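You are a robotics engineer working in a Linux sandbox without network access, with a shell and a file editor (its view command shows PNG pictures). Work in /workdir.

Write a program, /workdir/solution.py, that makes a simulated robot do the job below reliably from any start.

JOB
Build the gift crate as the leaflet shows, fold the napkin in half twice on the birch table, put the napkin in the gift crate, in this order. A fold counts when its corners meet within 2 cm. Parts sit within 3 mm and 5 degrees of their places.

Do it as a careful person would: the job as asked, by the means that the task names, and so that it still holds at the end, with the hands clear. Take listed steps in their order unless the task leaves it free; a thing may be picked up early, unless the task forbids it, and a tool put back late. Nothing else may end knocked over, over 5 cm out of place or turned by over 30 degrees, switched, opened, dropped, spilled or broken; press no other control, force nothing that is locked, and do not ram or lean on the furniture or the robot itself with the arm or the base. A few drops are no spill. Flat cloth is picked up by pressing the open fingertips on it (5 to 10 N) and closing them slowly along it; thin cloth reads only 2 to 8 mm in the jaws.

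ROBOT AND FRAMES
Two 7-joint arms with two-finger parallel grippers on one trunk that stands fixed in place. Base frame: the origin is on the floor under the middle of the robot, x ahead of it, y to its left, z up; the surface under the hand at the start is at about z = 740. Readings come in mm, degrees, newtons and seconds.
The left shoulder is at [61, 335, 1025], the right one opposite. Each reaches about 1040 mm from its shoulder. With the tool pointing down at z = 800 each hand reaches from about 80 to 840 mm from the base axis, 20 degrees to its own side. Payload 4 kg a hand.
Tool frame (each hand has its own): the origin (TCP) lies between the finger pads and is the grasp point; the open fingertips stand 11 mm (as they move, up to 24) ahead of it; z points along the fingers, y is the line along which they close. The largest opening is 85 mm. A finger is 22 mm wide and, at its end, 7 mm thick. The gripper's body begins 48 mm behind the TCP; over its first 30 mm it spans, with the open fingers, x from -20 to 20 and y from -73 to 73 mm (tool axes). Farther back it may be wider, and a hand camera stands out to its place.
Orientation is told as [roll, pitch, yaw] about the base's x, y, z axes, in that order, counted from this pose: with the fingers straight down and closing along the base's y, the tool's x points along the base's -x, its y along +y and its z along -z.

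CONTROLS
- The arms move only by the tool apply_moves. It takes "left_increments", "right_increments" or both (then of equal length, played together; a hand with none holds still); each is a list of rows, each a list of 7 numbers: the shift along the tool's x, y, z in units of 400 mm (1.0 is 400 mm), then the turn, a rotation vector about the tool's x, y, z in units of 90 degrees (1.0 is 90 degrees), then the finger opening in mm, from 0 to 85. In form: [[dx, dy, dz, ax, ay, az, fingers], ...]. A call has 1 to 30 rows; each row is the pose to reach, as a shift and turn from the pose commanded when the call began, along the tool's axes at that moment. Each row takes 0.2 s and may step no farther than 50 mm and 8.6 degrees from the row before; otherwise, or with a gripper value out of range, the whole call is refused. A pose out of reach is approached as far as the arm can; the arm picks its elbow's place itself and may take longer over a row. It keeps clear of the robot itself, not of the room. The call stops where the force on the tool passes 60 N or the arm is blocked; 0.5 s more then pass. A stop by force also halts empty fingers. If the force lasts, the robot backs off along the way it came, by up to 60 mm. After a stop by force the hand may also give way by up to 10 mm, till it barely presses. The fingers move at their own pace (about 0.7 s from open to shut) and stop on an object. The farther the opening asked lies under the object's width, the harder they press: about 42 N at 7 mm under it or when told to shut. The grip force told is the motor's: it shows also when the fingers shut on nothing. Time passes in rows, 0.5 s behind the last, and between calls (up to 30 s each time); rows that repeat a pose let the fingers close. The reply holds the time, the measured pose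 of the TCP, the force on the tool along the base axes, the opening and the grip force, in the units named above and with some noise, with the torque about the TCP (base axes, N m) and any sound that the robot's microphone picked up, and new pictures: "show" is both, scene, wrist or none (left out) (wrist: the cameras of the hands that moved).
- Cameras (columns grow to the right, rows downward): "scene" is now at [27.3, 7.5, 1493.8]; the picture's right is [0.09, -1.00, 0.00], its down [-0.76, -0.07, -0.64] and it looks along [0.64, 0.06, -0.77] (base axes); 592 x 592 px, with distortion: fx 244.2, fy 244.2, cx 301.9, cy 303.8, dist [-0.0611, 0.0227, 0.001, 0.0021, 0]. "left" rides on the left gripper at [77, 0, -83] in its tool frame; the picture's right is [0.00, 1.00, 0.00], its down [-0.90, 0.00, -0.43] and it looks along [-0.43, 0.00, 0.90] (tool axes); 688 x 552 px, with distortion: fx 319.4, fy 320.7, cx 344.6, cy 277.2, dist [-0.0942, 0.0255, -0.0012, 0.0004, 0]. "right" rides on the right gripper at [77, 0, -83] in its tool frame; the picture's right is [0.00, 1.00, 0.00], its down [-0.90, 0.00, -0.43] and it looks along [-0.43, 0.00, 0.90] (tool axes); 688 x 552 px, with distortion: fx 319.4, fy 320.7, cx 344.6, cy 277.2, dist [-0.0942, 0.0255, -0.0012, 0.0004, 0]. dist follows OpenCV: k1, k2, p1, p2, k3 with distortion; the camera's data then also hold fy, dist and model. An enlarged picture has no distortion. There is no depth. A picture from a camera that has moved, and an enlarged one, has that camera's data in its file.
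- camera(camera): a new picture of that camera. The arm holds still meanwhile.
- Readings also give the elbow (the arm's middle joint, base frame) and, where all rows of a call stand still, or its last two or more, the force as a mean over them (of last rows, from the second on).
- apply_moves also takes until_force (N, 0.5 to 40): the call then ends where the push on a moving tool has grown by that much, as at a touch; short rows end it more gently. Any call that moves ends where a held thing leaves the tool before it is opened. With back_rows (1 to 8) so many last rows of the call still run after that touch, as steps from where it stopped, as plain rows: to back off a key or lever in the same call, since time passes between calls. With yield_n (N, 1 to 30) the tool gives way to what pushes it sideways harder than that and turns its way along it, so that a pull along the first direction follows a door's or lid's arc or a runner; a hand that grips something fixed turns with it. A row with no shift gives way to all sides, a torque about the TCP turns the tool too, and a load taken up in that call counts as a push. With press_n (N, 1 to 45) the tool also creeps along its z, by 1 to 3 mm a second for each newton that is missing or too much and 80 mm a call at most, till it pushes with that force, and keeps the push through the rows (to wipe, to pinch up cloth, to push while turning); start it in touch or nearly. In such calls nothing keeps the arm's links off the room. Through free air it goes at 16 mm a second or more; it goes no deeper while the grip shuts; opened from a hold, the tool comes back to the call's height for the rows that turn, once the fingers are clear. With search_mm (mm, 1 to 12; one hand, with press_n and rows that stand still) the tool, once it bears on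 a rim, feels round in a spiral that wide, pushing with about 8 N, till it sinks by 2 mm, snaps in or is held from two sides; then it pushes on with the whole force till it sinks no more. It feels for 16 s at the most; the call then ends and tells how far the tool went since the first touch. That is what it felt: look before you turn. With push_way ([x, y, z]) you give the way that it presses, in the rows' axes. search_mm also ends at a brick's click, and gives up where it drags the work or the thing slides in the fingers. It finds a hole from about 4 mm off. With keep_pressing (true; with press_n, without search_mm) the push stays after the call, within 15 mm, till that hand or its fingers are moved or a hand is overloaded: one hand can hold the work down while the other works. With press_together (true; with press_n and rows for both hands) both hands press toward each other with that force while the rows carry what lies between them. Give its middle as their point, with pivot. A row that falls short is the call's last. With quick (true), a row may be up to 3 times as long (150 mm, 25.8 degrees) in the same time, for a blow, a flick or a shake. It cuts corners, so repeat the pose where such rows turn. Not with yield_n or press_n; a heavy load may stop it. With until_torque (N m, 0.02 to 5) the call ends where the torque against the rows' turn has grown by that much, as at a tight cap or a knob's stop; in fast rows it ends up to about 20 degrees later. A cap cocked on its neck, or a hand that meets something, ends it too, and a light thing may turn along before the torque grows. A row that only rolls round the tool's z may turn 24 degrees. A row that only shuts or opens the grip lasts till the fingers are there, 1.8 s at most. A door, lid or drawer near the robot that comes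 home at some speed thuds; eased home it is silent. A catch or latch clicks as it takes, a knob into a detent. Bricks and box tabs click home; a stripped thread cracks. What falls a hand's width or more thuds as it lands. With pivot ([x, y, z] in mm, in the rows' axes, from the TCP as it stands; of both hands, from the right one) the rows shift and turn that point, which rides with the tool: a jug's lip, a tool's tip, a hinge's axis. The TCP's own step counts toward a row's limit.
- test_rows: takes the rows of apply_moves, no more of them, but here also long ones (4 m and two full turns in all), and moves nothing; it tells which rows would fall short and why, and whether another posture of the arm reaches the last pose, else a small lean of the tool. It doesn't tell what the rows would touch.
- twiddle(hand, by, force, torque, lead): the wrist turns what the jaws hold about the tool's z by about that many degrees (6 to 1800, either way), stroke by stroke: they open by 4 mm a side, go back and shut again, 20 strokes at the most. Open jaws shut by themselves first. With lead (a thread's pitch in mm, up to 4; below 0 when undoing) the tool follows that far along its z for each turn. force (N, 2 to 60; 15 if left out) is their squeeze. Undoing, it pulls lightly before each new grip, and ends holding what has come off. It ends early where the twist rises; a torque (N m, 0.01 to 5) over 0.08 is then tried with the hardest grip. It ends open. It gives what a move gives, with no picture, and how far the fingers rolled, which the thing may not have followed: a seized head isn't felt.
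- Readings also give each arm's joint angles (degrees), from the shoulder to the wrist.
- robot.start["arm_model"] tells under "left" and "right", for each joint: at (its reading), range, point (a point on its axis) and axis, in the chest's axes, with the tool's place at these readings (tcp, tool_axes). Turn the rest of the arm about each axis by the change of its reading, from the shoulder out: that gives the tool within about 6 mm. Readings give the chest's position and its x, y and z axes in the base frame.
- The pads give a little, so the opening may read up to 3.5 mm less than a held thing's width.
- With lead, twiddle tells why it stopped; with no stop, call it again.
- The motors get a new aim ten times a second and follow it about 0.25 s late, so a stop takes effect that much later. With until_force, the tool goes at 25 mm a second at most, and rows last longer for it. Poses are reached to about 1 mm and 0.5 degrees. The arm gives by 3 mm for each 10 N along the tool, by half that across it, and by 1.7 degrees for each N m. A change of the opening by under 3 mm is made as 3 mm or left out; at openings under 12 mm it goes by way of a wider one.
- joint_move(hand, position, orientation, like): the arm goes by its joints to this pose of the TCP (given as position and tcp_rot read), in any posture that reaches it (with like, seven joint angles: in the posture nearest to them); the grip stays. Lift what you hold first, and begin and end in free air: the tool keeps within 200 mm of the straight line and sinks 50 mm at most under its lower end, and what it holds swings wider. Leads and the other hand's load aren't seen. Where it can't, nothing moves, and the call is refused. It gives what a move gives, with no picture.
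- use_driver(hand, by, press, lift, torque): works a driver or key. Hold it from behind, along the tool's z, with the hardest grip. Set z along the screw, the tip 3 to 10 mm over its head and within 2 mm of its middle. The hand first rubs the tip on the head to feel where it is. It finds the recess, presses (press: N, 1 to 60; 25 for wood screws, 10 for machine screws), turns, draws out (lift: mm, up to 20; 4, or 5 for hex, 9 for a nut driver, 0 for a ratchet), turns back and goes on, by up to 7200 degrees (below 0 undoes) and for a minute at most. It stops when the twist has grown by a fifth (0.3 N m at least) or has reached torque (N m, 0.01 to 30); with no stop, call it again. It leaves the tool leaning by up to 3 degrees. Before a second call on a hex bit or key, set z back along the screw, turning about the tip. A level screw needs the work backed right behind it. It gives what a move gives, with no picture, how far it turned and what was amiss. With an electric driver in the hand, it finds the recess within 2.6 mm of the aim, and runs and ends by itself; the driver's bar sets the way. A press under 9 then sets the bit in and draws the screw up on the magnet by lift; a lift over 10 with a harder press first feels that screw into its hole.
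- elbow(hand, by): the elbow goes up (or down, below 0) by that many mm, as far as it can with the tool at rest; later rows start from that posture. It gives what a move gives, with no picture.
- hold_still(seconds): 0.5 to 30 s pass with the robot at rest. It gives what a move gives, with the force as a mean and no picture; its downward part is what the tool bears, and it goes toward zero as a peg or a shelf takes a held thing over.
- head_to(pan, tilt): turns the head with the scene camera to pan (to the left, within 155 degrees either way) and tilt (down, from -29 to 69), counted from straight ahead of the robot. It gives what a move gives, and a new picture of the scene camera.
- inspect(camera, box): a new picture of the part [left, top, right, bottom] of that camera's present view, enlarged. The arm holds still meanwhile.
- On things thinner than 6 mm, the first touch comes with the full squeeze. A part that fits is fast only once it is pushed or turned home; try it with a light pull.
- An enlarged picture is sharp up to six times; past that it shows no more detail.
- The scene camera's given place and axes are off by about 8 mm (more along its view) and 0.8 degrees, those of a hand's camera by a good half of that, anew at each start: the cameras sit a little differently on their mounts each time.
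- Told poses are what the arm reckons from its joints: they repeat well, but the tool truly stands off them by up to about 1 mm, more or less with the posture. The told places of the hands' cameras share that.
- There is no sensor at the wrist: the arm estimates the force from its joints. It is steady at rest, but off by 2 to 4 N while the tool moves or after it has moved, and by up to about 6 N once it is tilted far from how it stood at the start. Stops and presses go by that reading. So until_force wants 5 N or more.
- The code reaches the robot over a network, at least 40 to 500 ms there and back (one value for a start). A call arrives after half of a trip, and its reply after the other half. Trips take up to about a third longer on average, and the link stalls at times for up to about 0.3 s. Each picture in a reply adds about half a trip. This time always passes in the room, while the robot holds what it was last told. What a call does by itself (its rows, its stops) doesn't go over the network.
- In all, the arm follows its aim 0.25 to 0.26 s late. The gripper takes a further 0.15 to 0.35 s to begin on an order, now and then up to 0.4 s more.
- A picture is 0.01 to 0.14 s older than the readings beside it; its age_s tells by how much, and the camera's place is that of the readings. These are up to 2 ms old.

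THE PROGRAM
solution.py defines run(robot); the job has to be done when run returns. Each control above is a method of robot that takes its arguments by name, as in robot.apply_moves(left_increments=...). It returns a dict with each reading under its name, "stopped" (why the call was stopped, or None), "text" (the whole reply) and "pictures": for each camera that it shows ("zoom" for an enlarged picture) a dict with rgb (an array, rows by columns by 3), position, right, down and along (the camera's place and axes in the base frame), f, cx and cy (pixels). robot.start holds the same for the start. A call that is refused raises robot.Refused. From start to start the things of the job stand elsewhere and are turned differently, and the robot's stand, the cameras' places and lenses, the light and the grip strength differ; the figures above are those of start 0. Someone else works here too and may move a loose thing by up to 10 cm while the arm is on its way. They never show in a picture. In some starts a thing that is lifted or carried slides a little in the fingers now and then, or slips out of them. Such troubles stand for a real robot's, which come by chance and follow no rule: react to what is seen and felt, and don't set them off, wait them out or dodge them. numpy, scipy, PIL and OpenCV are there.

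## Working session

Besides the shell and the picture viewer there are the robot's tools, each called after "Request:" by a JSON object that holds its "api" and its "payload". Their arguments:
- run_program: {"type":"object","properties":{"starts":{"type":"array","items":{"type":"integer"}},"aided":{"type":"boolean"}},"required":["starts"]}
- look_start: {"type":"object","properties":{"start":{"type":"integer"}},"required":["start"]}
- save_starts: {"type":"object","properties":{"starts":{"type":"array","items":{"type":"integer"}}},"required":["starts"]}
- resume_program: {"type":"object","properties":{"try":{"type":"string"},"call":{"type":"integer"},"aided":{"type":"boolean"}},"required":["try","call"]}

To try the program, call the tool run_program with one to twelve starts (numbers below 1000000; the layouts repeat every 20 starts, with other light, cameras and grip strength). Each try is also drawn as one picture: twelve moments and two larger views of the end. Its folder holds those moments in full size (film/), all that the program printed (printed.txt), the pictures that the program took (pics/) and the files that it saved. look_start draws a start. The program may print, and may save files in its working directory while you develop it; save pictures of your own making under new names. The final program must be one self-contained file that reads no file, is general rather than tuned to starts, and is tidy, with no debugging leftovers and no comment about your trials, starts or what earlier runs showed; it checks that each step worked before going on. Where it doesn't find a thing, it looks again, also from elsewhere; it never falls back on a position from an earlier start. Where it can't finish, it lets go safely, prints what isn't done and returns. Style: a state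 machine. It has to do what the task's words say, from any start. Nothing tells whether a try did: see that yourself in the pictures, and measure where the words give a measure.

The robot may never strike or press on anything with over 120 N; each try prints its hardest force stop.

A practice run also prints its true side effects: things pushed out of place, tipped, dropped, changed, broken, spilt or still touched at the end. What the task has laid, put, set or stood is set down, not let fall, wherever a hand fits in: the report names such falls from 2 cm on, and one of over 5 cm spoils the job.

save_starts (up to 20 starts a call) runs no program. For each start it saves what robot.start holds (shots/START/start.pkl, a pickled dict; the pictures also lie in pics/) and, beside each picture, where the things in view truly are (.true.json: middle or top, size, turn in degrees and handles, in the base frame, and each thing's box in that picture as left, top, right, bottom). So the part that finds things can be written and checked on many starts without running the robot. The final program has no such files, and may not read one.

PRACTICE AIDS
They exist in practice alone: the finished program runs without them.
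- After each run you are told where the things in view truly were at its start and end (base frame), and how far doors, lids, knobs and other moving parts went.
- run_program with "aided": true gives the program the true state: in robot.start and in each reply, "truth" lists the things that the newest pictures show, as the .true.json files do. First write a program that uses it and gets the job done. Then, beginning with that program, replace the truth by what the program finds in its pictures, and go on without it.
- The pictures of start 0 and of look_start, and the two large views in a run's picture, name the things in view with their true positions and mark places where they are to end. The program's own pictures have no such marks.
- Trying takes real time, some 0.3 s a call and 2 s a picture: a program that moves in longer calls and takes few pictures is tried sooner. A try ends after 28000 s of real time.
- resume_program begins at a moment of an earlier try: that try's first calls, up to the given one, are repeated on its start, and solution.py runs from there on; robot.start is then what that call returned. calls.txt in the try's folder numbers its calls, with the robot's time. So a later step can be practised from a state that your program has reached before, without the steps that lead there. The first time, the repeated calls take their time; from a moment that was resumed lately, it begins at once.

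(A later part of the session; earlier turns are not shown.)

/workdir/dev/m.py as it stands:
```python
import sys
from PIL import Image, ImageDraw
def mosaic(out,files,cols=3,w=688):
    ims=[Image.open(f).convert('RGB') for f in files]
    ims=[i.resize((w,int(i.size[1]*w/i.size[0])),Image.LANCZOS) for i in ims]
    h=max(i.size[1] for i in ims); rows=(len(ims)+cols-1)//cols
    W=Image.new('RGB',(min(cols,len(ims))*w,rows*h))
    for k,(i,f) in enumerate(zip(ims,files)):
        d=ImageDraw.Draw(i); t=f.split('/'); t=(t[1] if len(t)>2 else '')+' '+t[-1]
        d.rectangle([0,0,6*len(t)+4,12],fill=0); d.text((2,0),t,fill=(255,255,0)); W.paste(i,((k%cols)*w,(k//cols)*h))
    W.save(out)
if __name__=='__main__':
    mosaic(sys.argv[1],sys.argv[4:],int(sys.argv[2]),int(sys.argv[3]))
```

View /workdir/v/a.png

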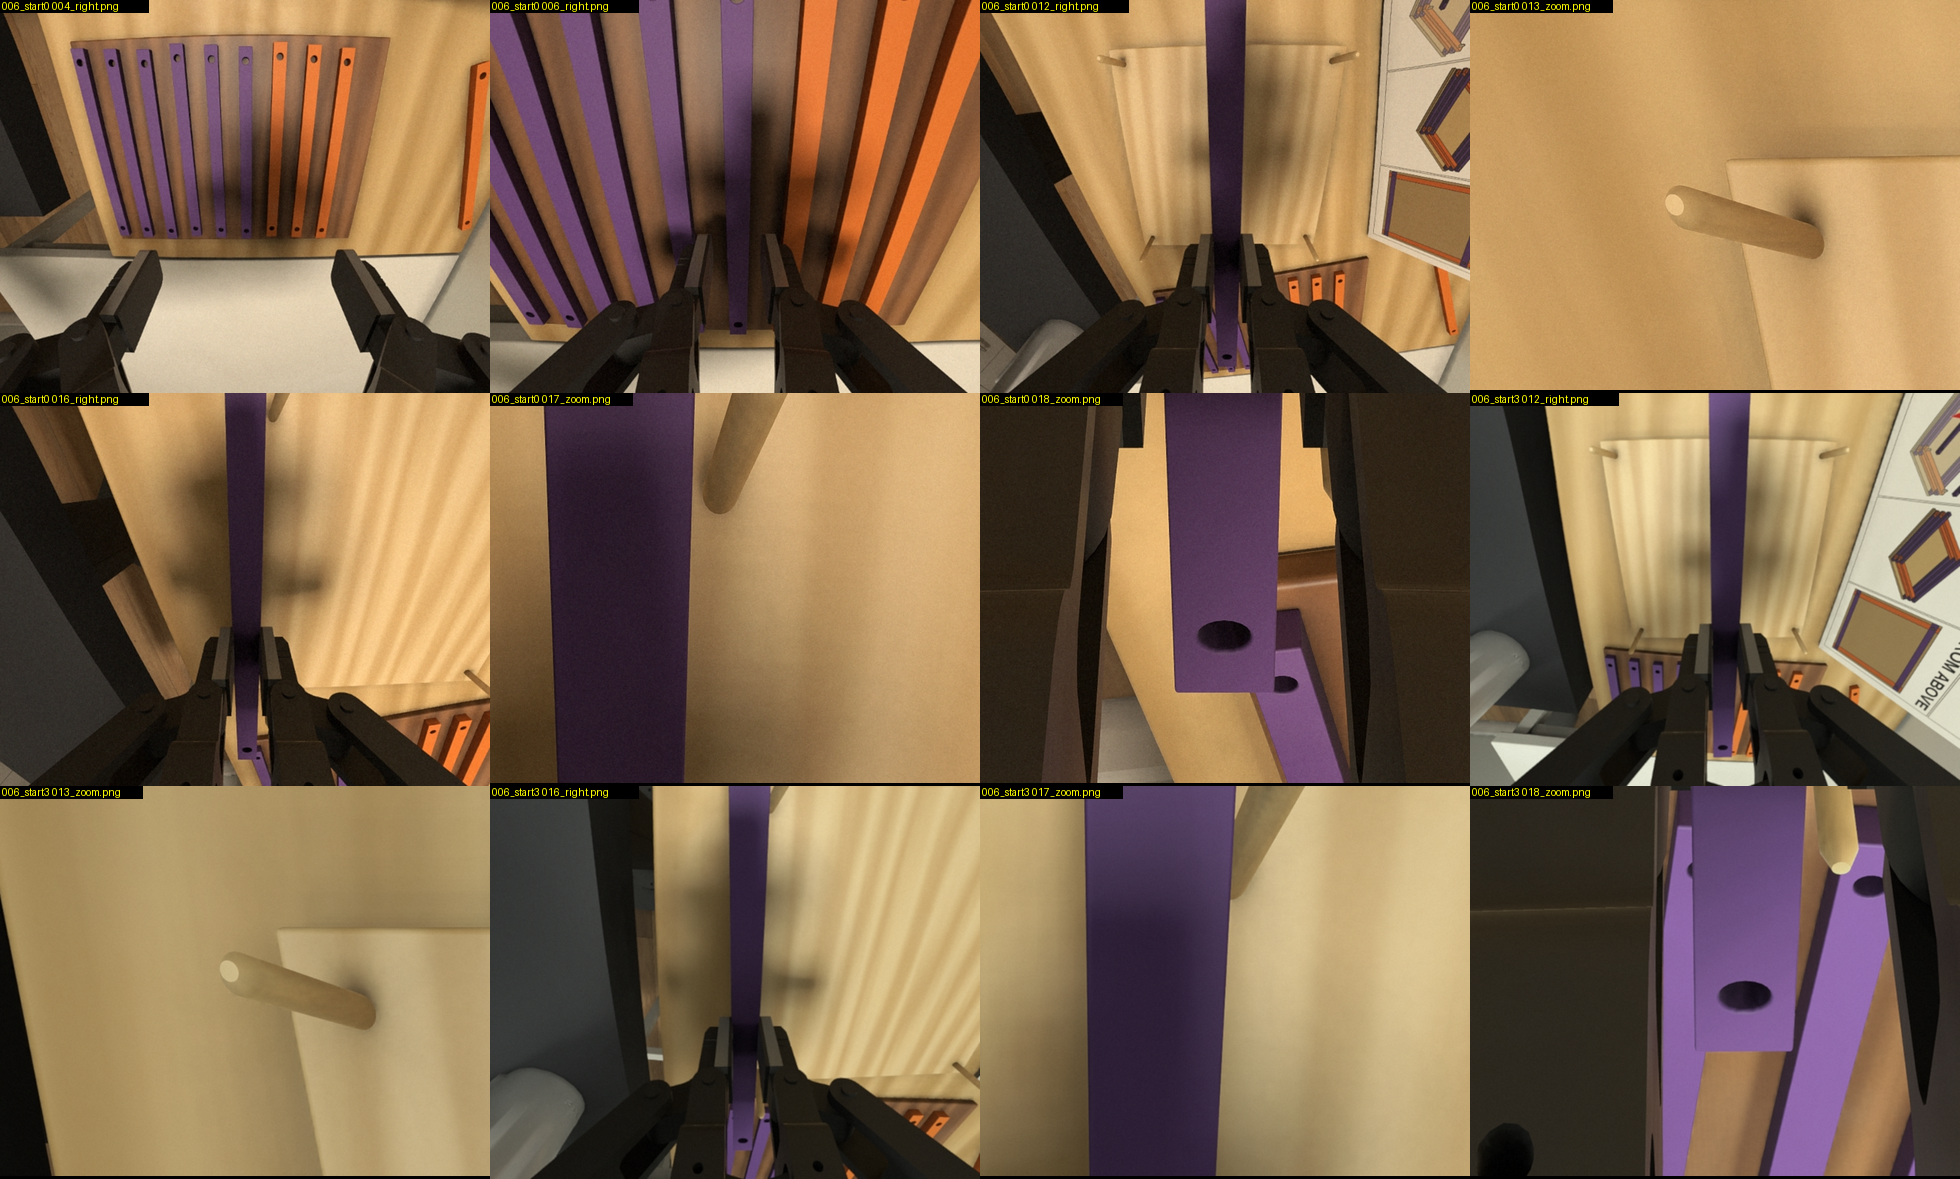

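```bash
cd /workdir; mkdir -p src; python3 - <<'EOF'
import pickle
for s in (1,3,5,10,12,0,4,17):
    st=pickle.load(open(f'shots/{s}/start.pkl','rb'))
    print(s,st['right_joint angles'],st['right_elbow'],st['left_joint angles'])
EOF
cat > src/a_core.py <<'EOF'
"""Builds the gift crate, folds the napkin twice on the table and lays it in the crate.

Lengths are in mm and angles in degrees, in the base frame unless said otherwise.
"""
import itertools

import cv2
import numpy as np
from scipy import ndimage, optimize
from scipy.spatial.transform import Rotation

UP = np.array([0.0, 0.0, 1.0])
TOOL_DOWN = np.diag([-1.0, 1.0, -1.0])


class Trouble(Exception):
    """A step cannot be carried out."""


# ---------------------------------------------------------------- geometry

def unit(v):
    v = np.asarray(v, float)
    return v / np.linalg.norm(v, axis=-1, keepdims=True)


def dist(a, b):
    return float(np.linalg.norm(np.asarray(a, float) - np.asarray(b, float)))


def heading(yaw):
    return np.array([np.cos(np.radians(yaw)), np.sin(np.radians(yaw)), 0.0])


def yaw_of(v):
    return float(np.degrees(np.arctan2(v[1], v[0])))


def nearest_turn(angle, to, period=360.0):
    """The angle, give or take whole periods, that lies nearest to another."""
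    return to + (angle - to + period / 2) % period - period / 2


def at_height(p, z):
    return np.array([p[0], p[1], z], float)


def turn(axis, angle):
    return Rotation.from_rotvec(unit(axis) * angle, degrees=True).as_matrix()


def tool_axes(yaw, lean=0.0):
    """Fingers down and turned by yaw; a lean above 0 tips the hand toward its camera's side."""
    return turn(UP, yaw) @ turn([0, 1, 0], -lean) @ TOOL_DOWN


def fingertip_reach(opening):
    """How far the fingertips stand ahead of the TCP."""
    return float(np.interp(opening, [0, 14, 26, 40, 60, 85], [24.0, 24.4, 23.9, 22.4, 18.8, 11.0]))


# ---------------------------------------------------------------- pictures

class View:
    """A picture with its camera, set right by the mount's error (shift, then rotation vector)."""

    def __init__(self, picture, mount=np.zeros(6)):
        self.picture = picture
        self.rgb = np.asarray(picture["rgb"])
        self.height, self.width = self.rgb.shape[:2]
        told = np.column_stack([picture[k] for k in ("right", "down", "along")])
        told = Rotation.from_matrix(told).as_matrix()
        self.position = np.asarray(picture["position"], float) + told @ mount[:3]
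        self.axes = told @ Rotation.from_rotvec(mount[3:], degrees=True).as_matrix()
        self.focal = np.array([picture["f"], picture.get("fy", picture["f"])], float)
        self.centre = np.array([picture["cx"], picture["cy"]], float) - 0.5
        self.distortion = np.array(picture.get("dist", np.zeros(5)), float)
        self._log = None

    def _distort(self, x, y):
        k1, k2, p1, p2, k3 = self.distortion
        r2 = x * x + y * y
        gain = 1 + r2 * (k1 + r2 * (k2 + r2 * k3))
        return (x * gain + 2 * p1 * x * y + p2 * (r2 + 2 * x * x),
                y * gain + p1 * (r2 + 2 * y * y) + 2 * p2 * x * y)

    def project(self, points):
        local = (np.asarray(points, float) - self.position) @ self.axes
        depth = np.maximum(local[..., 2], 1.0)
        x, y = self._distort(np.clip(local[..., 0] / depth, -9, 9), np.clip(local[..., 1] / depth, -9, 9))
        return np.stack([x, y], -1) * self.focal + self.centre

    def ray(self, pixels):
        seen = (np.asarray(pixels, float) - self.centre) / self.focal
        ideal = seen.copy()
        for _ in range(12):
            ideal += seen - np.stack(self._distort(ideal[..., 0], ideal[..., 1]), -1)
        return unit(np.concatenate([ideal, np.ones_like(ideal[..., :1])], -1) @ self.axes.T)

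    def on_level(self, pixels, z):
        rays = self.ray(pixels)
        return self.position + rays * ((z - self.position[2]) / rays[..., 2:])

    def shows(self, points, margin=2):
        px = self.project(points)
        return ((px[..., 0] >= margin) & (px[..., 0] < self.width - margin)
                & (px[..., 1] >= margin) & (px[..., 1] < self.height - margin))

    def mm_per_pixel(self, point):
        return dist(point, self.position) / self.focal[0]

    def colours(self, points):
        """Log of the colour at points in space, so that shade only adds a constant."""
        if self._log is None:
            self._log = np.log(cv2.GaussianBlur(self.rgb.astype(np.float32), (0, 0), 0.6) + 8.0)
        px = self.project(points).astype(np.float32)
        shape = px.shape[:-1]
        flat = px.reshape(-1, 2)
        flat = np.pad(flat, ((0, -len(flat) % 512), (0, 0))).reshape(-1, 512, 2)
        found = cv2.remap(self._log, flat, None, cv2.INTER_LINEAR, borderMode=cv2.BORDER_REPLICATE)
        return found.reshape(-1, 3)[:int(np.prod(shape))].reshape(*shape, 3)


class Grid:
    """A level raster in space: rows run along x, columns along y."""

    def __init__(self, low, high, z, step):
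        self.low, self.z, self.step = np.array(low[:2], float), z, step
        x, y = np.meshgrid(np.arange(low[0], high[0], step), np.arange(low[1], high[1], step), indexing="ij")
        self.points = np.stack([x, y, np.full_like(x, z, dtype=float)], -1)
        self.shape = x.shape

    def point(self, cells):
        xy = self.low + np.asarray(cells, float) * self.step
        return np.concatenate([xy, np.full_like(xy[..., :1], self.z)], -1)

    def cell(self, points):
        return (np.asarray(points, float)[..., :2] - self.low) / self.step

    def read(self, image, points):
        return ndimage.map_coordinates(image, np.moveaxis(self.cell(points), -1, 0), order=1)


def peak(scores):
    """Place of the highest score in a 2D array, between its cells."""
    best = np.array(np.unravel_index(np.argmax(scores), scores.shape))
    place = best.astype(float)
    for axis, step in enumerate(np.eye(2, dtype=int)):
        if 0 < best[axis] < scores.shape[axis] - 1:
            a, b, c = (scores[tuple(best + k * step)] for k in (-1, 0, 1))
            place[axis] += 0.5 * (a - c) / min(a - 2 * b + c, -1e-9)
    return place


# ---------------------------------------------------------------- arms

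class Hand:
    """One arm with its gripper and camera. Moves are planned from the measured pose."""

    def __init__(self, robot, side):
        self.robot, self.side = robot, side
        self.sign = 1 if side == "left" else -1
        self.shoulder = np.array(robot.start["arm_model"][side]["point"][1]) + robot.start["chest position"]
        self.mount = np.zeros(6)
        self.note(robot.start)
        self.opening = min(self.width, 85.0)

    def note(self, reply):
        self.position = np.array(reply[self.side + "_position"], float)
        self.axes = Rotation.from_euler("xyz", reply[self.side + "_tcp_rot"], degrees=True).as_matrix() @ TOOL_DOWN
        self.width = reply[self.side + "_grip_width"]
        self.joints = reply[self.side + "_joint angles"]
        self.stopped = reply["stopped"]
        self.reply = reply

    @property
    def yaw(self):
        """Yaw, counted within the range that this arm's wrist turns through."""
        return nearest_turn(yaw_of(self.axes[:, 1]) - 90, 140 * self.sign)

    def reaches(self, position, axes, margin=0.0):
        wrist = np.asarray(position) - 309.5 * axes[:, 2]
        return 255 + margin < dist(wrist, self.shoulder) < 722 - margin

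    def path(self, position, axes, step=40.0, swing=8.0, count=None):
        """Poses along the straight way to a pose; the wrist turns the way its range allows."""
        yaw = nearest_turn(yaw_of(axes[:, 1]) - 90, 140 * self.sign)
        spin = yaw - self.yaw
        rest = Rotation.from_matrix(self.axes.T @ turn(UP, -spin) @ axes).as_rotvec(degrees=True)
        count = count or int(max(1, np.ceil(dist(position, self.position) / step),
                                 np.ceil((abs(spin) + np.linalg.norm(rest)) / swing)))
        return [(self.position + (position - self.position) * t,
                 turn(UP, spin * t) @ self.axes @ Rotation.from_rotvec(rest * t, degrees=True).as_matrix())
                for t in np.arange(1, count + 1) / count]

    def row(self, pose, opening=None):
        shift = self.axes.T @ (pose[0] - self.position) / 400
        spin = Rotation.from_matrix(self.axes.T @ pose[1]).as_rotvec(degrees=True) / 90
        return [float(v) for v in (*shift, *spin, self.opening if opening is None else opening)]

    def follow(self, poses, **options):
        """Goes through the poses; tells whether the last one was commanded without a stop."""
        for first in range(0, len(poses), 20):
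            rows = [self.row(pose) for pose in poses[first:first + 20]]
            self.note(self.robot.apply_moves(**{self.side + "_increments": rows}, **options))
            if self.stopped:
                return False
        return True

    def move(self, position=None, axes=None, opening=None, step=40.0, **options):
        if opening is not None:
            self.opening = opening
        position = self.position if position is None else np.asarray(position, float)
        return self.follow(self.path(position, self.axes if axes is None else axes, step), **options)

    def settle(self, position, axes, within=0.6):
        """Small corrections until the pose is met closely."""
        for _ in range(4):
            if not self.move(position, axes):
                return False
            off = Rotation.from_matrix(self.axes.T @ axes).magnitude()
            if dist(self.position[:2], position[:2]) < within and np.degrees(off) < 0.3:
                break
        return True

    def rise(self, z, step=40.0):
        return self.position[2] >= z - 3 or self.move(at_height(self.position, z), step=step)

    def grip(self, opening):
        self.opening = opening
        return self.follow([(self.position, self.axes)] * 3)

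    def take_posture(self, position, yaw):
        """Goes to a pose with the elbow up and out, and the wrist's range centred as planned."""
        bearing = -yaw_of(position - self.shoulder) * self.sign
        like = [bearing * -1.0 * self.sign * self.sign + 0.0, 25, -30, 95, 15, 62, 140 - self.sign * yaw]
        like[0] = -yaw_of(position - self.shoulder) * self.sign - 25
        like[6] = float(np.clip(like[0] * -1 + 145 - self.sign * yaw, -170, 170))
        self.note(self.robot.joint_move(hand=self.side, position=[float(v) for v in position],
                                        orientation=[0.0, 0.0, float(nearest_turn(yaw, 0))], like=like))

    def look(self):
        reply = self.robot.camera(camera=self.side)
        self.note(reply)
        return View(reply["pictures"][self.side], self.mount)

    def look_closer(self, view, points, margin=12):
        reply = self.robot.inspect(camera=self.side, box=box_round(view, points, margin))
        return View(reply["pictures"]["zoom"], self.mount)


def box_round(view, points, margin):
    """A box of the picture's own shape that takes in the points as far as the picture goes."""
    px = view.project(points).reshape(-1, 2)
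    size = np.array([view.width, view.height], float)
    low, high = px.min(0) - margin, px.max(0) + margin
    half = size / 2 * np.clip(((high - low) / size).max(), 1 / 6, 1)
    middle = np.clip((low + high) / 2, half, size - half)
    return [int(round(v)) for v in (*(middle - half), *(middle + half))]
EOF
cat > dev/util.py <<'EOF'
def thing(r,name):
    for t in r.get('truth',[]):
        if t['name']==name and 'centre' in t: return t
def nap(r):
    t=thing(r,'napkin')
    return None if t is None else (np.array(t['own_corners']).astype(int).tolist(),t['top_z'],t['lies_open'])
def dbg(*a):
    with open('log.txt','a') as f: print(*a,file=f)
def st(h): return f"t={h.reply['time_s']} {h.side} p={h.position} rot={h.reply[h.side+'_tcp_rot']} F={h.reply[h.side+'_ft_force']} w={h.width} q={np.round(h.joints).astype(int).tolist()} stop={h.stopped and h.stopped[:90]}"
np.set_printoptions(precision=2,suppress=True,linewidth=200)
EOF
cat > dev/e6.py <<'EOF'
def run(robot):
    L=Hand(robot,'left'); R=Hand(robot,'right')
    b=np.array(thing(robot.start,'slat board')['centre']); cr=thing(robot.start,'gift crate'); c=np.array(cr['centre'])
    L.move([400,420,1080],tool_axes(40)); dbg(st(L))
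    R.take_posture(np.array([450,-380,1060.]),-90); dbg(st(R))
    R.look()
    for yaw,lean,off,z in ((-90,0,[20,20],900),(-20,0,[0,0],920),(-180,0,[0,0],900),(-130,-22,[30,0],930),(-90,20,[20,40],880)):
        R.move(at_height(b[:2]+off,z),tool_axes(yaw,lean)); dbg(st(R)); R.look()
    R.move([430,-100,1050],tool_axes(-90)); dbg(st(R)); R.look()
    a=cr['yaw']; ex=heading(a+90); ey=heading(a+180)
    pegs=[at_height(c+i*106*ex+j*106*ey,z) for i in (-1,1) for j in (-1,1) for z in (751,800)]
    for yaw in (a,a-90):
        R.move(at_height(c,930),tool_axes(yaw),opening=14); dbg(st(R)); v=R.look()
        R.look_closer(v,pegs,15)
        for k in range(4): R.look_closer(v,pegs[2*k:2*k+2],15)
EOF
cat src/a_core.py dev/util.py dev/e6.py > solution.py
```

```text
1 [30.6, 35.7, 53.0, 79.3, -28.3, 78.8, -157.4] [279.0, -210.1, 1364.1] [2.6, 26.9, -25.9, 78.1, 11.7, 77.6, 151.4]
3 [45.0, 23.4, 76.9, 90.7, -22.9, 84.1, -146.9] [189.1, -215.0, 1408.9] [25.4, 19.8, -25.5, 85.2, 8.6, 76.9, 128.5]
5 [23.0, 29.4, 61.8, 80.4, -25.7, 85.2, -142.2] [258.0, -255.0, 1387.9] [37.9, 18.0, -6.6, 88.8, 2.1, 73.2, 135.2]
10 [-2.0, 36.1, 41.9, 72.6, -23.6, 79.9, -137.6] [310.8, -346.0, 1361.9] [28.3, 22.6, -24.2, 86.7, 9.5, 72.7, 126.4]
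12 [43.3, 21.4, 76.7, 88.9, -20.6, 86.2, -146.4] [183.1, -227.9, 1414.0] [49.3, 24.1, 3.6, 88.2, -1.6, 67.9, 134.6]
0 [-46.8, 35.5, -87.1, 89.5, 35.5, 88.7, 139.5] [215.1, -512.1, 1370.9] [5.9, 35.3, -34.3, 73.7, 19.5, 76.7, 140.4]
4 [-34.6, 33.8, -57.8, 88.4, 29.4, 74.1, 153.1] [245.0, -467.0, 1377.0] [19.7, 24.7, -21.6, 77.0, 9.0, 79.9, 138.9]
17 [-52.0, 33.6, -90.0, 88.7, 33.7, 91.1, 142.8] [190.9, -517.1, 1379.1] [6.5, 34.6, -31.8, 74.9, 18.0, 75.4, 141.8]
```

Request:
{"api": "run_program", "payload": {"starts": [21,25,32,36,38,10], "aided": true}}

```text
start 21: the program crashed; ended at 6 s after 3 calls; force stops 0; side effects: none; picture: runs/007_start21/film.png
truly, at the start (base frame, mm): gift crate middle [400.0, -20.0, 770.0], turned -73.0 degrees; purple slat middle [218.0, -189.0, 744.0], turned -89.0 degrees; purple slat middle [284.0, -320.0, 752.0], turned -90.0 degrees; orange slat middle [461.0, -318.0, 752.0], turned -90.0 degrees; orange slat middle [497.0, -320.0, 752.0], turned -90.0 degrees; purple slat middle [319.0, -322.0, 752.0], turned -90.0 degrees; purple slat middle [355.0, -318.0, 752.0], turned -90.0 degrees; orange slat middle [636.0, -317.0, 744.0], turned -90.0 degrees; orange slat middle [568.0, -318.0, 752.0], turned -90.0 degrees; purple slat middle [390.0, -320.0, 752.0], turned -90.0 degrees; purple slat middle [426.0, -322.0, 752.0], turned -90.0 degrees; napkin middle [614.0, 462.0, 759.0], its own corners [[556.0, 567.0, 745.0], [519.0, 389.0, 756.0], [669.0, 353.0, 745.0], [712.0, 530.0, 745.0]], 30% lying open; birch table top [498.0, 100.0, 740.0], turned -90.0 degrees; gift crate top [400.0, -20.0, 751.0], turned -73.0 degrees; slat board middle [408.0, -320.0, 744.0], turned -90.0 degrees; crate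 leaflet middle [669.0, 36.0, 873.0], turned -91.0 degrees
truly, at the end (base frame, mm): gift crate middle [400.0, -20.0, 770.0], turned -73.0 degrees; purple slat middle [218.0, -189.0, 744.0], turned -89.0 degrees; purple slat middle [284.0, -320.0, 752.0], turned -90.0 degrees; orange slat middle [461.0, -318.0, 752.0], turned -90.0 degrees; orange slat middle [497.0, -320.0, 752.0], turned -90.0 degrees; purple slat middle [319.0, -322.0, 752.0], turned -90.0 degrees; purple slat middle [355.0, -318.0, 752.0], turned -90.0 degrees; orange slat middle [636.0, -317.0, 744.0], turned -90.0 degrees; orange slat middle [568.0, -318.0, 752.0], turned -90.0 degrees; purple slat middle [390.0, -320.0, 752.0], turned -90.0 degrees; purple slat middle [426.0, -322.0, 752.0], turned -90.0 degrees; napkin middle [614.0, 462.0, 759.0], its own corners [[556.0, 567.0, 745.0], [519.0, 389.0, 756.0], [669.0, 353.0, 745.0], [712.0, 530.0, 745.0]], 30% lying open; birch table top [498.0, 100.0, 740.0], turned -90.0 degrees; gift crate top [400.0, -20.0, 751.0], turned -73.0 degrees; slat board middle [408.0, -320.0, 744.0], turned -90.0 degrees; napkin tray middle [615.0, 461.0, 748.0], turned -101.0 degrees
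Traceback (most recent call last):
  File "solution.py", line 275, in run
    R.look()
    ~~~~~~^^
  File "solution.py", line 244, in look
    self.note(reply)
    ~~~~~~~~~^^^^^^^
  File "solution.py", line 169, in note
    self.position = np.array(reply[self.side + "_position"], float)
                             ~~~~~^^^^^^^^^^^^^^^^^^^^^^^^^
KeyError: 'right_position'

start 25: the program crashed; ended at 0 s after 0 calls; force stops 0; side effects: none; picture: runs/007_start25/film.png
truly, at the start (base frame, mm): gift crate middle [404.0, -109.0, 770.0], turned -85.0 degrees; purple slat middle [240.0, -425.0, 752.0], turned -89.0 degrees; purple slat middle [276.0, -426.0, 752.0], turned -89.0 degrees; orange slat middle [453.0, -419.0, 752.0], turned -89.0 degrees; orange slat middle [514.0, -470.0, 752.0], turned -94.0 degrees; purple slat middle [312.0, -427.0, 752.0], turned -89.0 degrees; purple slat middle [347.0, -422.0, 752.0], turned -89.0 degrees; orange slat middle [696.0, -446.0, 744.0], turned -106.0 degrees; orange slat middle [560.0, -417.0, 752.0], turned -89.0 degrees; purple slat middle [382.0, -423.0, 752.0], turned -89.0 degrees; purple slat middle [418.0, -424.0, 752.0], turned -89.0 degrees; napkin middle [629.0, 319.0, 759.0], its own corners [[518.0, 365.0, 745.0], [600.0, 203.0, 756.0], [740.0, 269.0, 745.0], [662.0, 433.0, 745.0]], 30% lying open; birch table top [498.0, 0.0, 740.0], turned -90.0 degrees; gift crate top [404.0, -109.0, 751.0], turned -85.0 degrees; crate leaflet middle [654.0, -57.0, 873.0], turned -88.0 degrees; napkin tray middle [631.0, 319.0, 748.0], turned -62.0 degrees
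truly, at the end (base frame, mm): gift crate middle [404.0, -109.0, 770.0], turned -85.0 degrees; purple slat middle [240.0, -425.0, 752.0], turned -89.0 degrees; purple slat middle [276.0, -426.0, 752.0], turned -89.0 degrees; orange slat middle [453.0, -419.0, 752.0], turned -89.0 degrees; orange slat middle [514.0, -470.0, 752.0], turned -94.0 degrees; purple slat middle [312.0, -427.0, 752.0], turned -89.0 degrees; purple slat middle [347.0, -422.0, 752.0], turned -89.0 degrees; orange slat middle [696.0, -446.0, 744.0], turned -106.0 degrees; orange slat middle [560.0, -417.0, 752.0], turned -89.0 degrees; purple slat middle [382.0, -423.0, 752.0], turned -89.0 degrees; purple slat middle [418.0, -424.0, 752.0], turned -89.0 degrees; napkin middle [629.0, 319.0, 759.0], its own corners [[518.0, 365.0, 745.0], [600.0, 203.0, 756.0], [740.0, 269.0, 745.0], [662.0, 433.0, 745.0]], 30% lying open; birch table top [498.0, 0.0, 740.0], turned -90.0 degrees; gift crate top [404.0, -109.0, 751.0], turned -85.0 degrees; crate leaflet middle [654.0, -57.0, 873.0], turned -88.0 degrees; napkin tray middle [631.0, 319.0, 748.0], turned -62.0 degrees
Traceback (most recent call last):
  File "solution.py", line 272, in run
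    b=np.array(thing(robot.start,'slat board')['centre']); cr=thing(robot.start,'gift crate'); c=np.array(cr['centre'])
               ~~~~~~~~~~~~~~~~~~~~~~~~~~~~~~~^^^^^^^^^^
TypeError: 'NoneType' object is not subscriptable

start 32: the program crashed; ended at 16 s after 3 calls; force stops 0; side effects: none; picture: runs/007_start32/film.png
truly, at the start (base frame, mm): gift crate middle [473.0, -202.0, 770.0], turned -87.0 degrees; purple slat middle [287.0, -407.0, 752.0], turned -96.0 degrees; purple slat middle [334.0, -470.0, 752.0], turned -90.0 degrees; orange slat middle [762.0, -470.0, 744.0], turned 105.0 degrees; orange slat middle [547.0, -470.0, 752.0], turned -90.0 degrees; purple slat middle [369.0, -472.0, 752.0], turned -90.0 degrees; purple slat middle [405.0, -468.0, 752.0], turned -90.0 degrees; orange slat middle [582.0, -472.0, 752.0], turned -90.0 degrees; orange slat middle [618.0, -468.0, 752.0], turned -90.0 degrees; purple slat middle [440.0, -470.0, 752.0], turned -90.0 degrees; purple slat middle [476.0, -472.0, 752.0], turned -90.0 degrees; napkin middle [662.0, 291.0, 759.0], its own corners [[573.0, 372.0, 745.0], [594.0, 192.0, 756.0], [748.0, 205.0, 745.0], [733.0, 386.0, 745.0]], 30% lying open; birch table top [548.0, -50.0, 740.0], turned -90.0 degrees; gift crate top [473.0, -202.0, 751.0], turned -87.0 degrees; slat board middle [458.0, -470.0, 744.0], turned -90.0 degrees; crate leaflet middle [723.0, -96.0, 873.0], turned -92.0 degrees
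truly, at the end (base frame, mm): gift crate middle [473.0, -202.0, 770.0], turned -87.0 degrees; purple slat middle [287.0, -407.0, 752.0], turned -96.0 degrees; purple slat middle [334.0, -470.0, 752.0], turned -90.0 degrees; orange slat middle [762.0, -470.0, 744.0], turned 105.0 degrees; orange slat middle [547.0, -470.0, 752.0], turned -90.0 degrees; purple slat middle [369.0, -472.0, 752.0], turned -90.0 degrees; purple slat middle [405.0, -468.0, 752.0], turned -90.0 degrees; orange slat middle [582.0, -472.0, 752.0], turned -90.0 degrees; orange slat middle [618.0, -468.0, 752.0], turned -90.0 degrees; purple slat middle [440.0, -470.0, 752.0], turned -90.0 degrees; purple slat middle [476.0, -472.0, 752.0], turned -90.0 degrees; napkin middle [662.0, 291.0, 759.0], its own corners [[573.0, 372.0, 745.0], [594.0, 192.0, 756.0], [748.0, 205.0, 745.0], [733.0, 386.0, 745.0]], 30% lying open; birch table top [548.0, -50.0, 740.0], turned -90.0 degrees; gift crate top [473.0, -202.0, 751.0], turned -87.0 degrees; slat board middle [458.0, -470.0, 744.0], turned -90.0 degrees; napkin tray middle [663.0, 290.0, 748.0], turned -83.0 degrees
Traceback (most recent call last):
  File "solution.py", line 275, in run
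    R.look()
    ~~~~~~^^
  File "solution.py", line 244, in look
    self.note(reply)
    ~~~~~~~~~^^^^^^^
  File "solution.py", line 169, in note
    self.position = np.array(reply[self.side + "_position"], float)
                             ~~~~~^^^^^^^^^^^^^^^^^^^^^^^^^
KeyError: 'right_position'

start 36: the program crashed; ended at 16 s after 3 calls; force stops 0; side effects: none; picture: runs/007_start36/film.png
truly, at the start (base frame, mm): gift crate middle [396.0, -196.0, 770.0], turned -86.0 degrees; purple slat middle [248.0, -468.0, 752.0], turned -90.0 degrees; purple slat middle [284.0, -470.0, 752.0], turned -90.0 degrees; orange slat middle [461.0, -468.0, 752.0], turned -90.0 degrees; orange slat middle [497.0, -470.0, 752.0], turned -90.0 degrees; purple slat middle [319.0, -472.0, 752.0], turned -90.0 degrees; purple slat middle [355.0, -468.0, 752.0], turned -90.0 degrees; orange slat middle [532.0, -472.0, 752.0], turned -90.0 degrees; orange slat middle [643.0, -469.0, 749.0], turned 128.0 degrees; purple slat middle [390.0, -470.0, 752.0], turned -90.0 degrees; purple slat middle [426.0, -472.0, 752.0], turned -90.0 degrees; napkin middle [638.0, 325.0, 759.0], its own corners [[566.0, 421.0, 745.0], [554.0, 240.0, 756.0], [708.0, 225.0, 745.0], [725.0, 406.0, 745.0]], 30% lying open; birch table top [498.0, -50.0, 740.0], turned -90.0 degrees; gift crate top [396.0, -196.0, 751.0], turned -86.0 degrees; slat board middle [408.0, -470.0, 744.0], turned -90.0 degrees; crate leaflet middle [657.0, -97.0, 873.0], turned -94.0 degrees
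truly, at the end (base frame, mm): gift crate middle [396.0, -196.0, 770.0], turned -86.0 degrees; purple slat middle [248.0, -468.0, 752.0], turned -90.0 degrees; purple slat middle [284.0, -470.0, 752.0], turned -90.0 degrees; orange slat middle [461.0, -468.0, 752.0], turned -90.0 degrees; orange slat middle [497.0, -470.0, 752.0], turned -90.0 degrees; purple slat middle [319.0, -472.0, 752.0], turned -90.0 degrees; purple slat middle [355.0, -468.0, 752.0], turned -90.0 degrees; orange slat middle [532.0, -472.0, 752.0], turned -90.0 degrees; orange slat middle [643.0, -469.0, 749.0], turned 128.0 degrees; purple slat middle [390.0, -470.0, 752.0], turned -90.0 degrees; purple slat middle [426.0, -472.0, 752.0], turned -90.0 degrees; napkin middle [638.0, 325.0, 759.0], its own corners [[566.0, 421.0, 745.0], [554.0, 240.0, 756.0], [708.0, 225.0, 745.0], [725.0, 406.0, 745.0]], 30% lying open; birch table top [498.0, -50.0, 740.0], turned -90.0 degrees; gift crate top [396.0, -196.0, 751.0], turned -86.0 degrees; slat board middle [408.0, -470.0, 744.0], turned -90.0 degrees; crate leaflet middle [657.0, -97.0, 873.0], turned -94.0 degrees
Traceback (most recent call last):
  File "solution.py", line 275, in run
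    R.look()
    ~~~~~~^^
  File "solution.py", line 244, in look
    self.note(reply)
    ~~~~~~~~~^^^^^^^
  File "solution.py", line 169, in note
    self.position = np.array(reply[self.side + "_position"], float)
                             ~~~~~^^^^^^^^^^^^^^^^^^^^^^^^^
KeyError: 'right_position'

start 38: the program crashed; ended at 17 s after 3 calls; force stops 0; side effects: none; picture: runs/007_start38/film.png
truly, at the start (base frame, mm): gift crate middle [508.0, -194.0, 770.0], turned -94.0 degrees; purple slat middle [347.0, -391.0, 752.0], turned 92.0 degrees; purple slat middle [384.0, -470.0, 752.0], turned -90.0 degrees; orange slat middle [561.0, -468.0, 752.0], turned -90.0 degrees; orange slat middle [597.0, -470.0, 752.0], turned -90.0 degrees; purple slat middle [419.0, -472.0, 752.0], turned -90.0 degrees; purple slat middle [455.0, -468.0, 752.0], turned -90.0 degrees; orange slat middle [632.0, -472.0, 752.0], turned -90.0 degrees; orange slat middle [668.0, -468.0, 752.0], turned -90.0 degrees; purple slat middle [490.0, -470.0, 752.0], turned -90.0 degrees; purple slat middle [526.0, -472.0, 752.0], turned -90.0 degrees; napkin middle [756.0, 280.0, 759.0], its own corners [[660.0, 352.0, 745.0], [700.0, 174.0, 756.0], [851.0, 204.0, 745.0], [817.0, 382.0, 745.0]], 30% lying open; birch table top [598.0, -50.0, 740.0], turned -90.0 degrees; gift crate top [508.0, -194.0, 751.0], turned -94.0 degrees; slat board middle [508.0, -470.0, 744.0], turned -90.0 degrees; crate leaflet middle [766.0, -102.0, 873.0], turned -94.0 degrees
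truly, at the end (base frame, mm): gift crate middle [508.0, -194.0, 770.0], turned -94.0 degrees; purple slat middle [347.0, -391.0, 752.0], turned 92.0 degrees; purple slat middle [384.0, -470.0, 752.0], turned -90.0 degrees; orange slat middle [561.0, -468.0, 752.0], turned -90.0 degrees; orange slat middle [597.0, -470.0, 752.0], turned -90.0 degrees; purple slat middle [419.0, -472.0, 752.0], turned -90.0 degrees; purple slat middle [455.0, -468.0, 752.0], turned -90.0 degrees; orange slat middle [632.0, -472.0, 752.0], turned -90.0 degrees; orange slat middle [668.0, -468.0, 752.0], turned -90.0 degrees; purple slat middle [490.0, -470.0, 752.0], turned -90.0 degrees; purple slat middle [526.0, -472.0, 752.0], turned -90.0 degrees; napkin middle [756.0, 280.0, 759.0], its own corners [[660.0, 352.0, 745.0], [700.0, 174.0, 756.0], [851.0, 204.0, 745.0], [817.0, 382.0, 745.0]], 30% lying open; birch table top [598.0, -50.0, 740.0], turned -90.0 degrees; gift crate top [508.0, -194.0, 751.0], turned -94.0 degrees; slat board middle [508.0, -470.0, 744.0], turned -90.0 degrees
Traceback (most recent call last):
  File "solution.py", line 275, in run
    R.look()
    ~~~~~~^^
  File "solution.py", line 244, in look
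    self.note(reply)
    ~~~~~~~~~^^^^^^^
  File "solution.py", line 169, in note
    self.position = np.array(reply[self.side + "_position"], float)
                             ~~~~~^^^^^^^^^^^^^^^^^^^^^^^^^
KeyError: 'right_position'

start 10: the program crashed; ended at 16 s after 3 calls; force stops 0; side effects: none; picture: runs/007_start10/film.png
truly, at the start (base frame, mm): gift crate middle [420.0, -177.0, 770.0], turned -98.0 degrees; purple slat middle [248.0, -468.0, 752.0], turned -90.0 degrees; purple slat middle [284.0, -470.0, 752.0], turned -90.0 degrees; orange slat middle [461.0, -468.0, 752.0], turned -90.0 degrees; orange slat middle [497.0, -470.0, 752.0], turned -90.0 degrees; purple slat middle [319.0, -472.0, 752.0], turned -90.0 degrees; purple slat middle [355.0, -468.0, 752.0], turned -90.0 degrees; orange slat middle [532.0, -472.0, 752.0], turned -90.0 degrees; orange slat middle [664.0, -395.0, 749.0], turned -158.0 degrees; purple slat middle [390.0, -470.0, 752.0], turned -90.0 degrees; purple slat middle [426.0, -472.0, 752.0], turned -90.0 degrees; napkin middle [659.0, 277.0, 759.0], its own corners [[610.0, 387.0, 745.0], [558.0, 213.0, 756.0], [705.0, 164.0, 745.0], [762.0, 337.0, 745.0]], 30% lying open; birch table top [498.0, -50.0, 740.0], turned -90.0 degrees; gift crate top [420.0, -177.0, 751.0], turned -98.0 degrees; slat board middle [408.0, -470.0, 744.0], turned -90.0 degrees; crate leaflet middle [675.0, -98.0, 873.0], turned -89.0 degrees
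truly, at the end (base frame, mm): gift crate middle [420.0, -177.0, 770.0], turned -98.0 degrees; purple slat middle [248.0, -468.0, 752.0], turned -90.0 degrees; purple slat middle [284.0, -470.0, 752.0], turned -90.0 degrees; orange slat middle [461.0, -468.0, 752.0], turned -90.0 degrees; orange slat middle [497.0, -470.0, 752.0], turned -90.0 degrees; purple slat middle [319.0, -472.0, 752.0], turned -90.0 degrees; purple slat middle [355.0, -468.0, 752.0], turned -90.0 degrees; orange slat middle [532.0, -472.0, 752.0], turned -90.0 degrees; orange slat middle [664.0, -395.0, 749.0], turned -158.0 degrees; purple slat middle [390.0, -470.0, 752.0], turned -90.0 degrees; purple slat middle [426.0, -472.0, 752.0], turned -90.0 degrees; napkin middle [659.0, 277.0, 759.0], its own corners [[610.0, 387.0, 745.0], [558.0, 213.0, 756.0], [705.0, 164.0, 745.0], [762.0, 337.0, 745.0]], 30% lying open; birch table top [498.0, -50.0, 740.0], turned -90.0 degrees; gift crate top [420.0, -177.0, 751.0], turned -98.0 degrees; slat board middle [408.0, -470.0, 744.0], turned -90.0 degrees; crate leaflet middle [675.0, -98.0, 873.0], turned -89.0 degrees
Traceback (most recent call last):
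  File "solution.py", line 275, in run
    R.look()
    ~~~~~~^^
  File "solution.py", line 244, in look
    self.note(reply)
    ~~~~~~~~~^^^^^^^
  File "solution.py", line 169, in note
    self.position = np.array(reply[self.side + "_position"], float)
                             ~~~~~^^^^^^^^^^^^^^^^^^^^^^^^^
KeyError: 'right_position'
```

```bash
cd /workdir; ls runs/007_start21 runs/007_start21/pics | grep -v json | tr '\n' ' '; cat runs/007_start21/log.txt runs/007_start10/log.txt
```

```text
runs/007_start21: calls.txt film film.png log.txt pics printed.txt solution.py  runs/007_start21/pics: 000_left.png 000_right.png 000_scene.png 004_right.png t=2.6 left p=[ 401.2  419.3 1080. ] rot=[-0.1, 0.2, 39.9] F=[2.9, -1.9, -0.2] w=85.1 q=[-52, 9, -44, 93, 6, 81, 148] stop=None
t=6.0 right p=[ 450.  -380.5 1059.9] rot=[0.2, 0.1, -89.9] F=[1.2, 2.3, -2.3] w=85.1 q=[-23, 13, -19, 90, 4, 78, 93] stop=None
t=3.0 left p=[ 399.5  420.3 1080.1] rot=[0.3, 0.1, 40.0] F=[0.8, -0.6, 1.4] w=85.2 q=[-15, 6, 0, 94, 0, 80, 155] stop=None
t=15.5 right p=[ 449.6 -380.2 1060.1] rot=[0.1, 0.3, -90.2] F=[-0.9, 0.2, -3.0] w=85.2 q=[-21, 13, -17, 90, 4, 78, 94] stop=None
```

```bash
cd /workdir; python3 - <<'EOF'
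s=open('src/a_core.py').read()
s=s.replace("""        reply = self.robot.camera(camera=self.side)
        self.note(reply)
        return View(reply["pictures"][self.side], self.mount)""","""        return View(self.robot.camera(camera=self.side)["pictures"][self.side], self.mount)""")
s=s.replace("""        bearing = -yaw_of(position - self.shoulder) * self.sign
        like = [bearing * -1.0 * self.sign * self.sign + 0.0, 25, -30, 95, 15, 62, 140 - self.sign * yaw]
        like[0] = -yaw_of(position - self.shoulder) * self.sign - 25
        like[6] = float(np.clip(like[0] * -1 + 145 - self.sign * yaw, -170, 170))
""","""        bearing = yaw_of(position - self.shoulder) * self.sign
        like = [-bearing - 20, 25, -30, 95, 15, 62, float(np.clip(165 + bearing - self.sign * yaw, -170, 170))]
""")
open('src/a_core.py','w').write(s)
s=open('dev/e6.py').read()
s=s.replace("b=np.array(thing(robot.start,'slat board')['centre']);","b=np.median([t['centre'] for t in robot.start['truth'] if t['name'].endswith('slat')],0);")
open('dev/e6.py','w').write(s)
EOF
cat src/a_core.py dev/util.py dev/e6.py > solution.py
```

```text
(no output)
```

Request:
{"api": "run_program", "payload": {"starts": [21], "aided": true}}

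```text
start 21: the program ran to its end; ended at 32 s after 29 calls; force stops 0; side effects: none; picture: runs/008_start21/film.png
truly, at the start (base frame, mm): gift crate middle [400.0, -20.0, 770.0], turned -73.0 degrees; purple slat middle [218.0, -189.0, 744.0], turned -89.0 degrees; purple slat middle [284.0, -320.0, 752.0], turned -90.0 degrees; orange slat middle [461.0, -318.0, 752.0], turned -90.0 degrees; orange slat middle [497.0, -320.0, 752.0], turned -90.0 degrees; purple slat middle [319.0, -322.0, 752.0], turned -90.0 degrees; purple slat middle [355.0, -318.0, 752.0], turned -90.0 degrees; orange slat middle [636.0, -317.0, 744.0], turned -90.0 degrees; orange slat middle [568.0, -318.0, 752.0], turned -90.0 degrees; purple slat middle [390.0, -320.0, 752.0], turned -90.0 degrees; purple slat middle [426.0, -322.0, 752.0], turned -90.0 degrees; napkin middle [614.0, 462.0, 759.0], its own corners [[556.0, 567.0, 745.0], [519.0, 389.0, 756.0], [669.0, 353.0, 745.0], [712.0, 530.0, 745.0]], 30% lying open; birch table top [498.0, 100.0, 740.0], turned -90.0 degrees; gift crate top [400.0, -20.0, 751.0], turned -73.0 degrees; slat board middle [408.0, -320.0, 744.0], turned -90.0 degrees; crate leaflet middle [669.0, 36.0, 873.0], turned -91.0 degrees
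truly, at the end (base frame, mm): gift crate middle [400.0, -20.0, 770.0], turned -73.0 degrees; purple slat middle [218.0, -189.0, 744.0], turned -89.0 degrees; purple slat middle [284.0, -320.0, 752.0], turned -90.0 degrees; orange slat middle [461.0, -318.0, 752.0], turned -90.0 degrees; orange slat middle [497.0, -320.0, 752.0], turned -90.0 degrees; purple slat middle [319.0, -322.0, 752.0], turned -90.0 degrees; purple slat middle [355.0, -318.0, 752.0], turned -90.0 degrees; orange slat middle [636.0, -317.0, 744.0], turned -90.0 degrees; orange slat middle [568.0, -318.0, 752.0], turned -90.0 degrees; purple slat middle [390.0, -320.0, 752.0], turned -90.0 degrees; purple slat middle [426.0, -322.0, 752.0], turned -90.0 degrees; napkin middle [614.0, 462.0, 759.0], its own corners [[556.0, 567.0, 745.0], [519.0, 389.0, 756.0], [669.0, 353.0, 745.0], [712.0, 530.0, 745.0]], 30% lying open; birch table top [498.0, 100.0, 740.0], turned -90.0 degrees; gift crate top [400.0, -20.0, 751.0], turned -73.0 degrees; crate leaflet middle [669.0, 36.0, 873.0], turned -91.0 degrees; slat board middle [408.0, -320.0, 744.0], turned -90.0 degrees
```

```bash
cd /workdir; R=runs/008_start21; cat $R/log.txt; python3 dev/m.py v/a.png 5 390 $(ls $R/pics/*.png | tail -n +4 | head -15)
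```

```text
t=2.6 left p=[ 400.3  419.9 1079.5] rot=[-0.2, -0.1, 39.8] F=[2.7, -1.4, -0.9] w=85.1 q=[-53, 9, -44, 93, 6, 80, 148] stop=None
t=6.0 right p=[ 450.5 -380.1 1060.3] rot=[0.2, 0.0, -89.9] F=[0.7, 1.9, -2.4] w=85.1 q=[-24, 13, -21, 90, 5, 78, 93] stop=None
t=7.8 right p=[ 427.2 -298.2  899.2] rot=[-0.2, -0.1, -89.9] F=[-0.6, -1.1, -1.0] w=85.1 q=[-12, 21, -22, 113, 10, 48, 75] stop=None
t=10.5 right p=[ 408.2 -319.8  920.8] rot=[0.0, -0.1, -20.2] F=[0.6, 0.8, -2.4] w=85.1 q=[-30, 19, -40, 114, 16, 52, 141] stop=None
t=15.4 right p=[ 407.7 -318.6  899.9] rot=[-0.4, -0.1, 179.8] F=[0.2, -0.1, -1.3] w=85.1 q=[-1, 17, -3, 117, 1, 46, -2] stop=None
t=18.2 right p=[ 438.1 -319.1  930.2] rot=[0.3, 21.7, -129.7] F=[0.8, 0.3, -1.7] w=85.1 q=[-32, 13, -21, 122, -24, 38, 80] stop=None
t=21.3 right p=[ 427.9 -278.6  879.7] rot=[0.1, -19.8, -89.9] F=[-0.3, -0.2, 0.0] w=85.1 q=[13, 27, -13, 111, 29, 55, 45] stop=None
t=23.7 right p=[ 430.7  -99.3 1050.4] rot=[-0.1, -0.2, -89.8] F=[0.7, 0.3, -0.7] w=85.1 q=[16, 20, -23, 83, 8, 79, 51] stop=None
t=25.9 right p=[400.3 -20.5 929.7] rot=[-0.2, 0.3, -73.5] F=[0.0, -0.3, -1.5] w=14.4 q=[24, 30, -27, 93, 14, 61, 52] stop=None
t=30.2 right p=[400.1 -19.5 929.9] rot=[0.1, 0.4, -162.9] F=[0.3, 1.3, -1.2] w=14.4 q=[39, 27, -4, 94, 3, 59, -28] stop=None
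```

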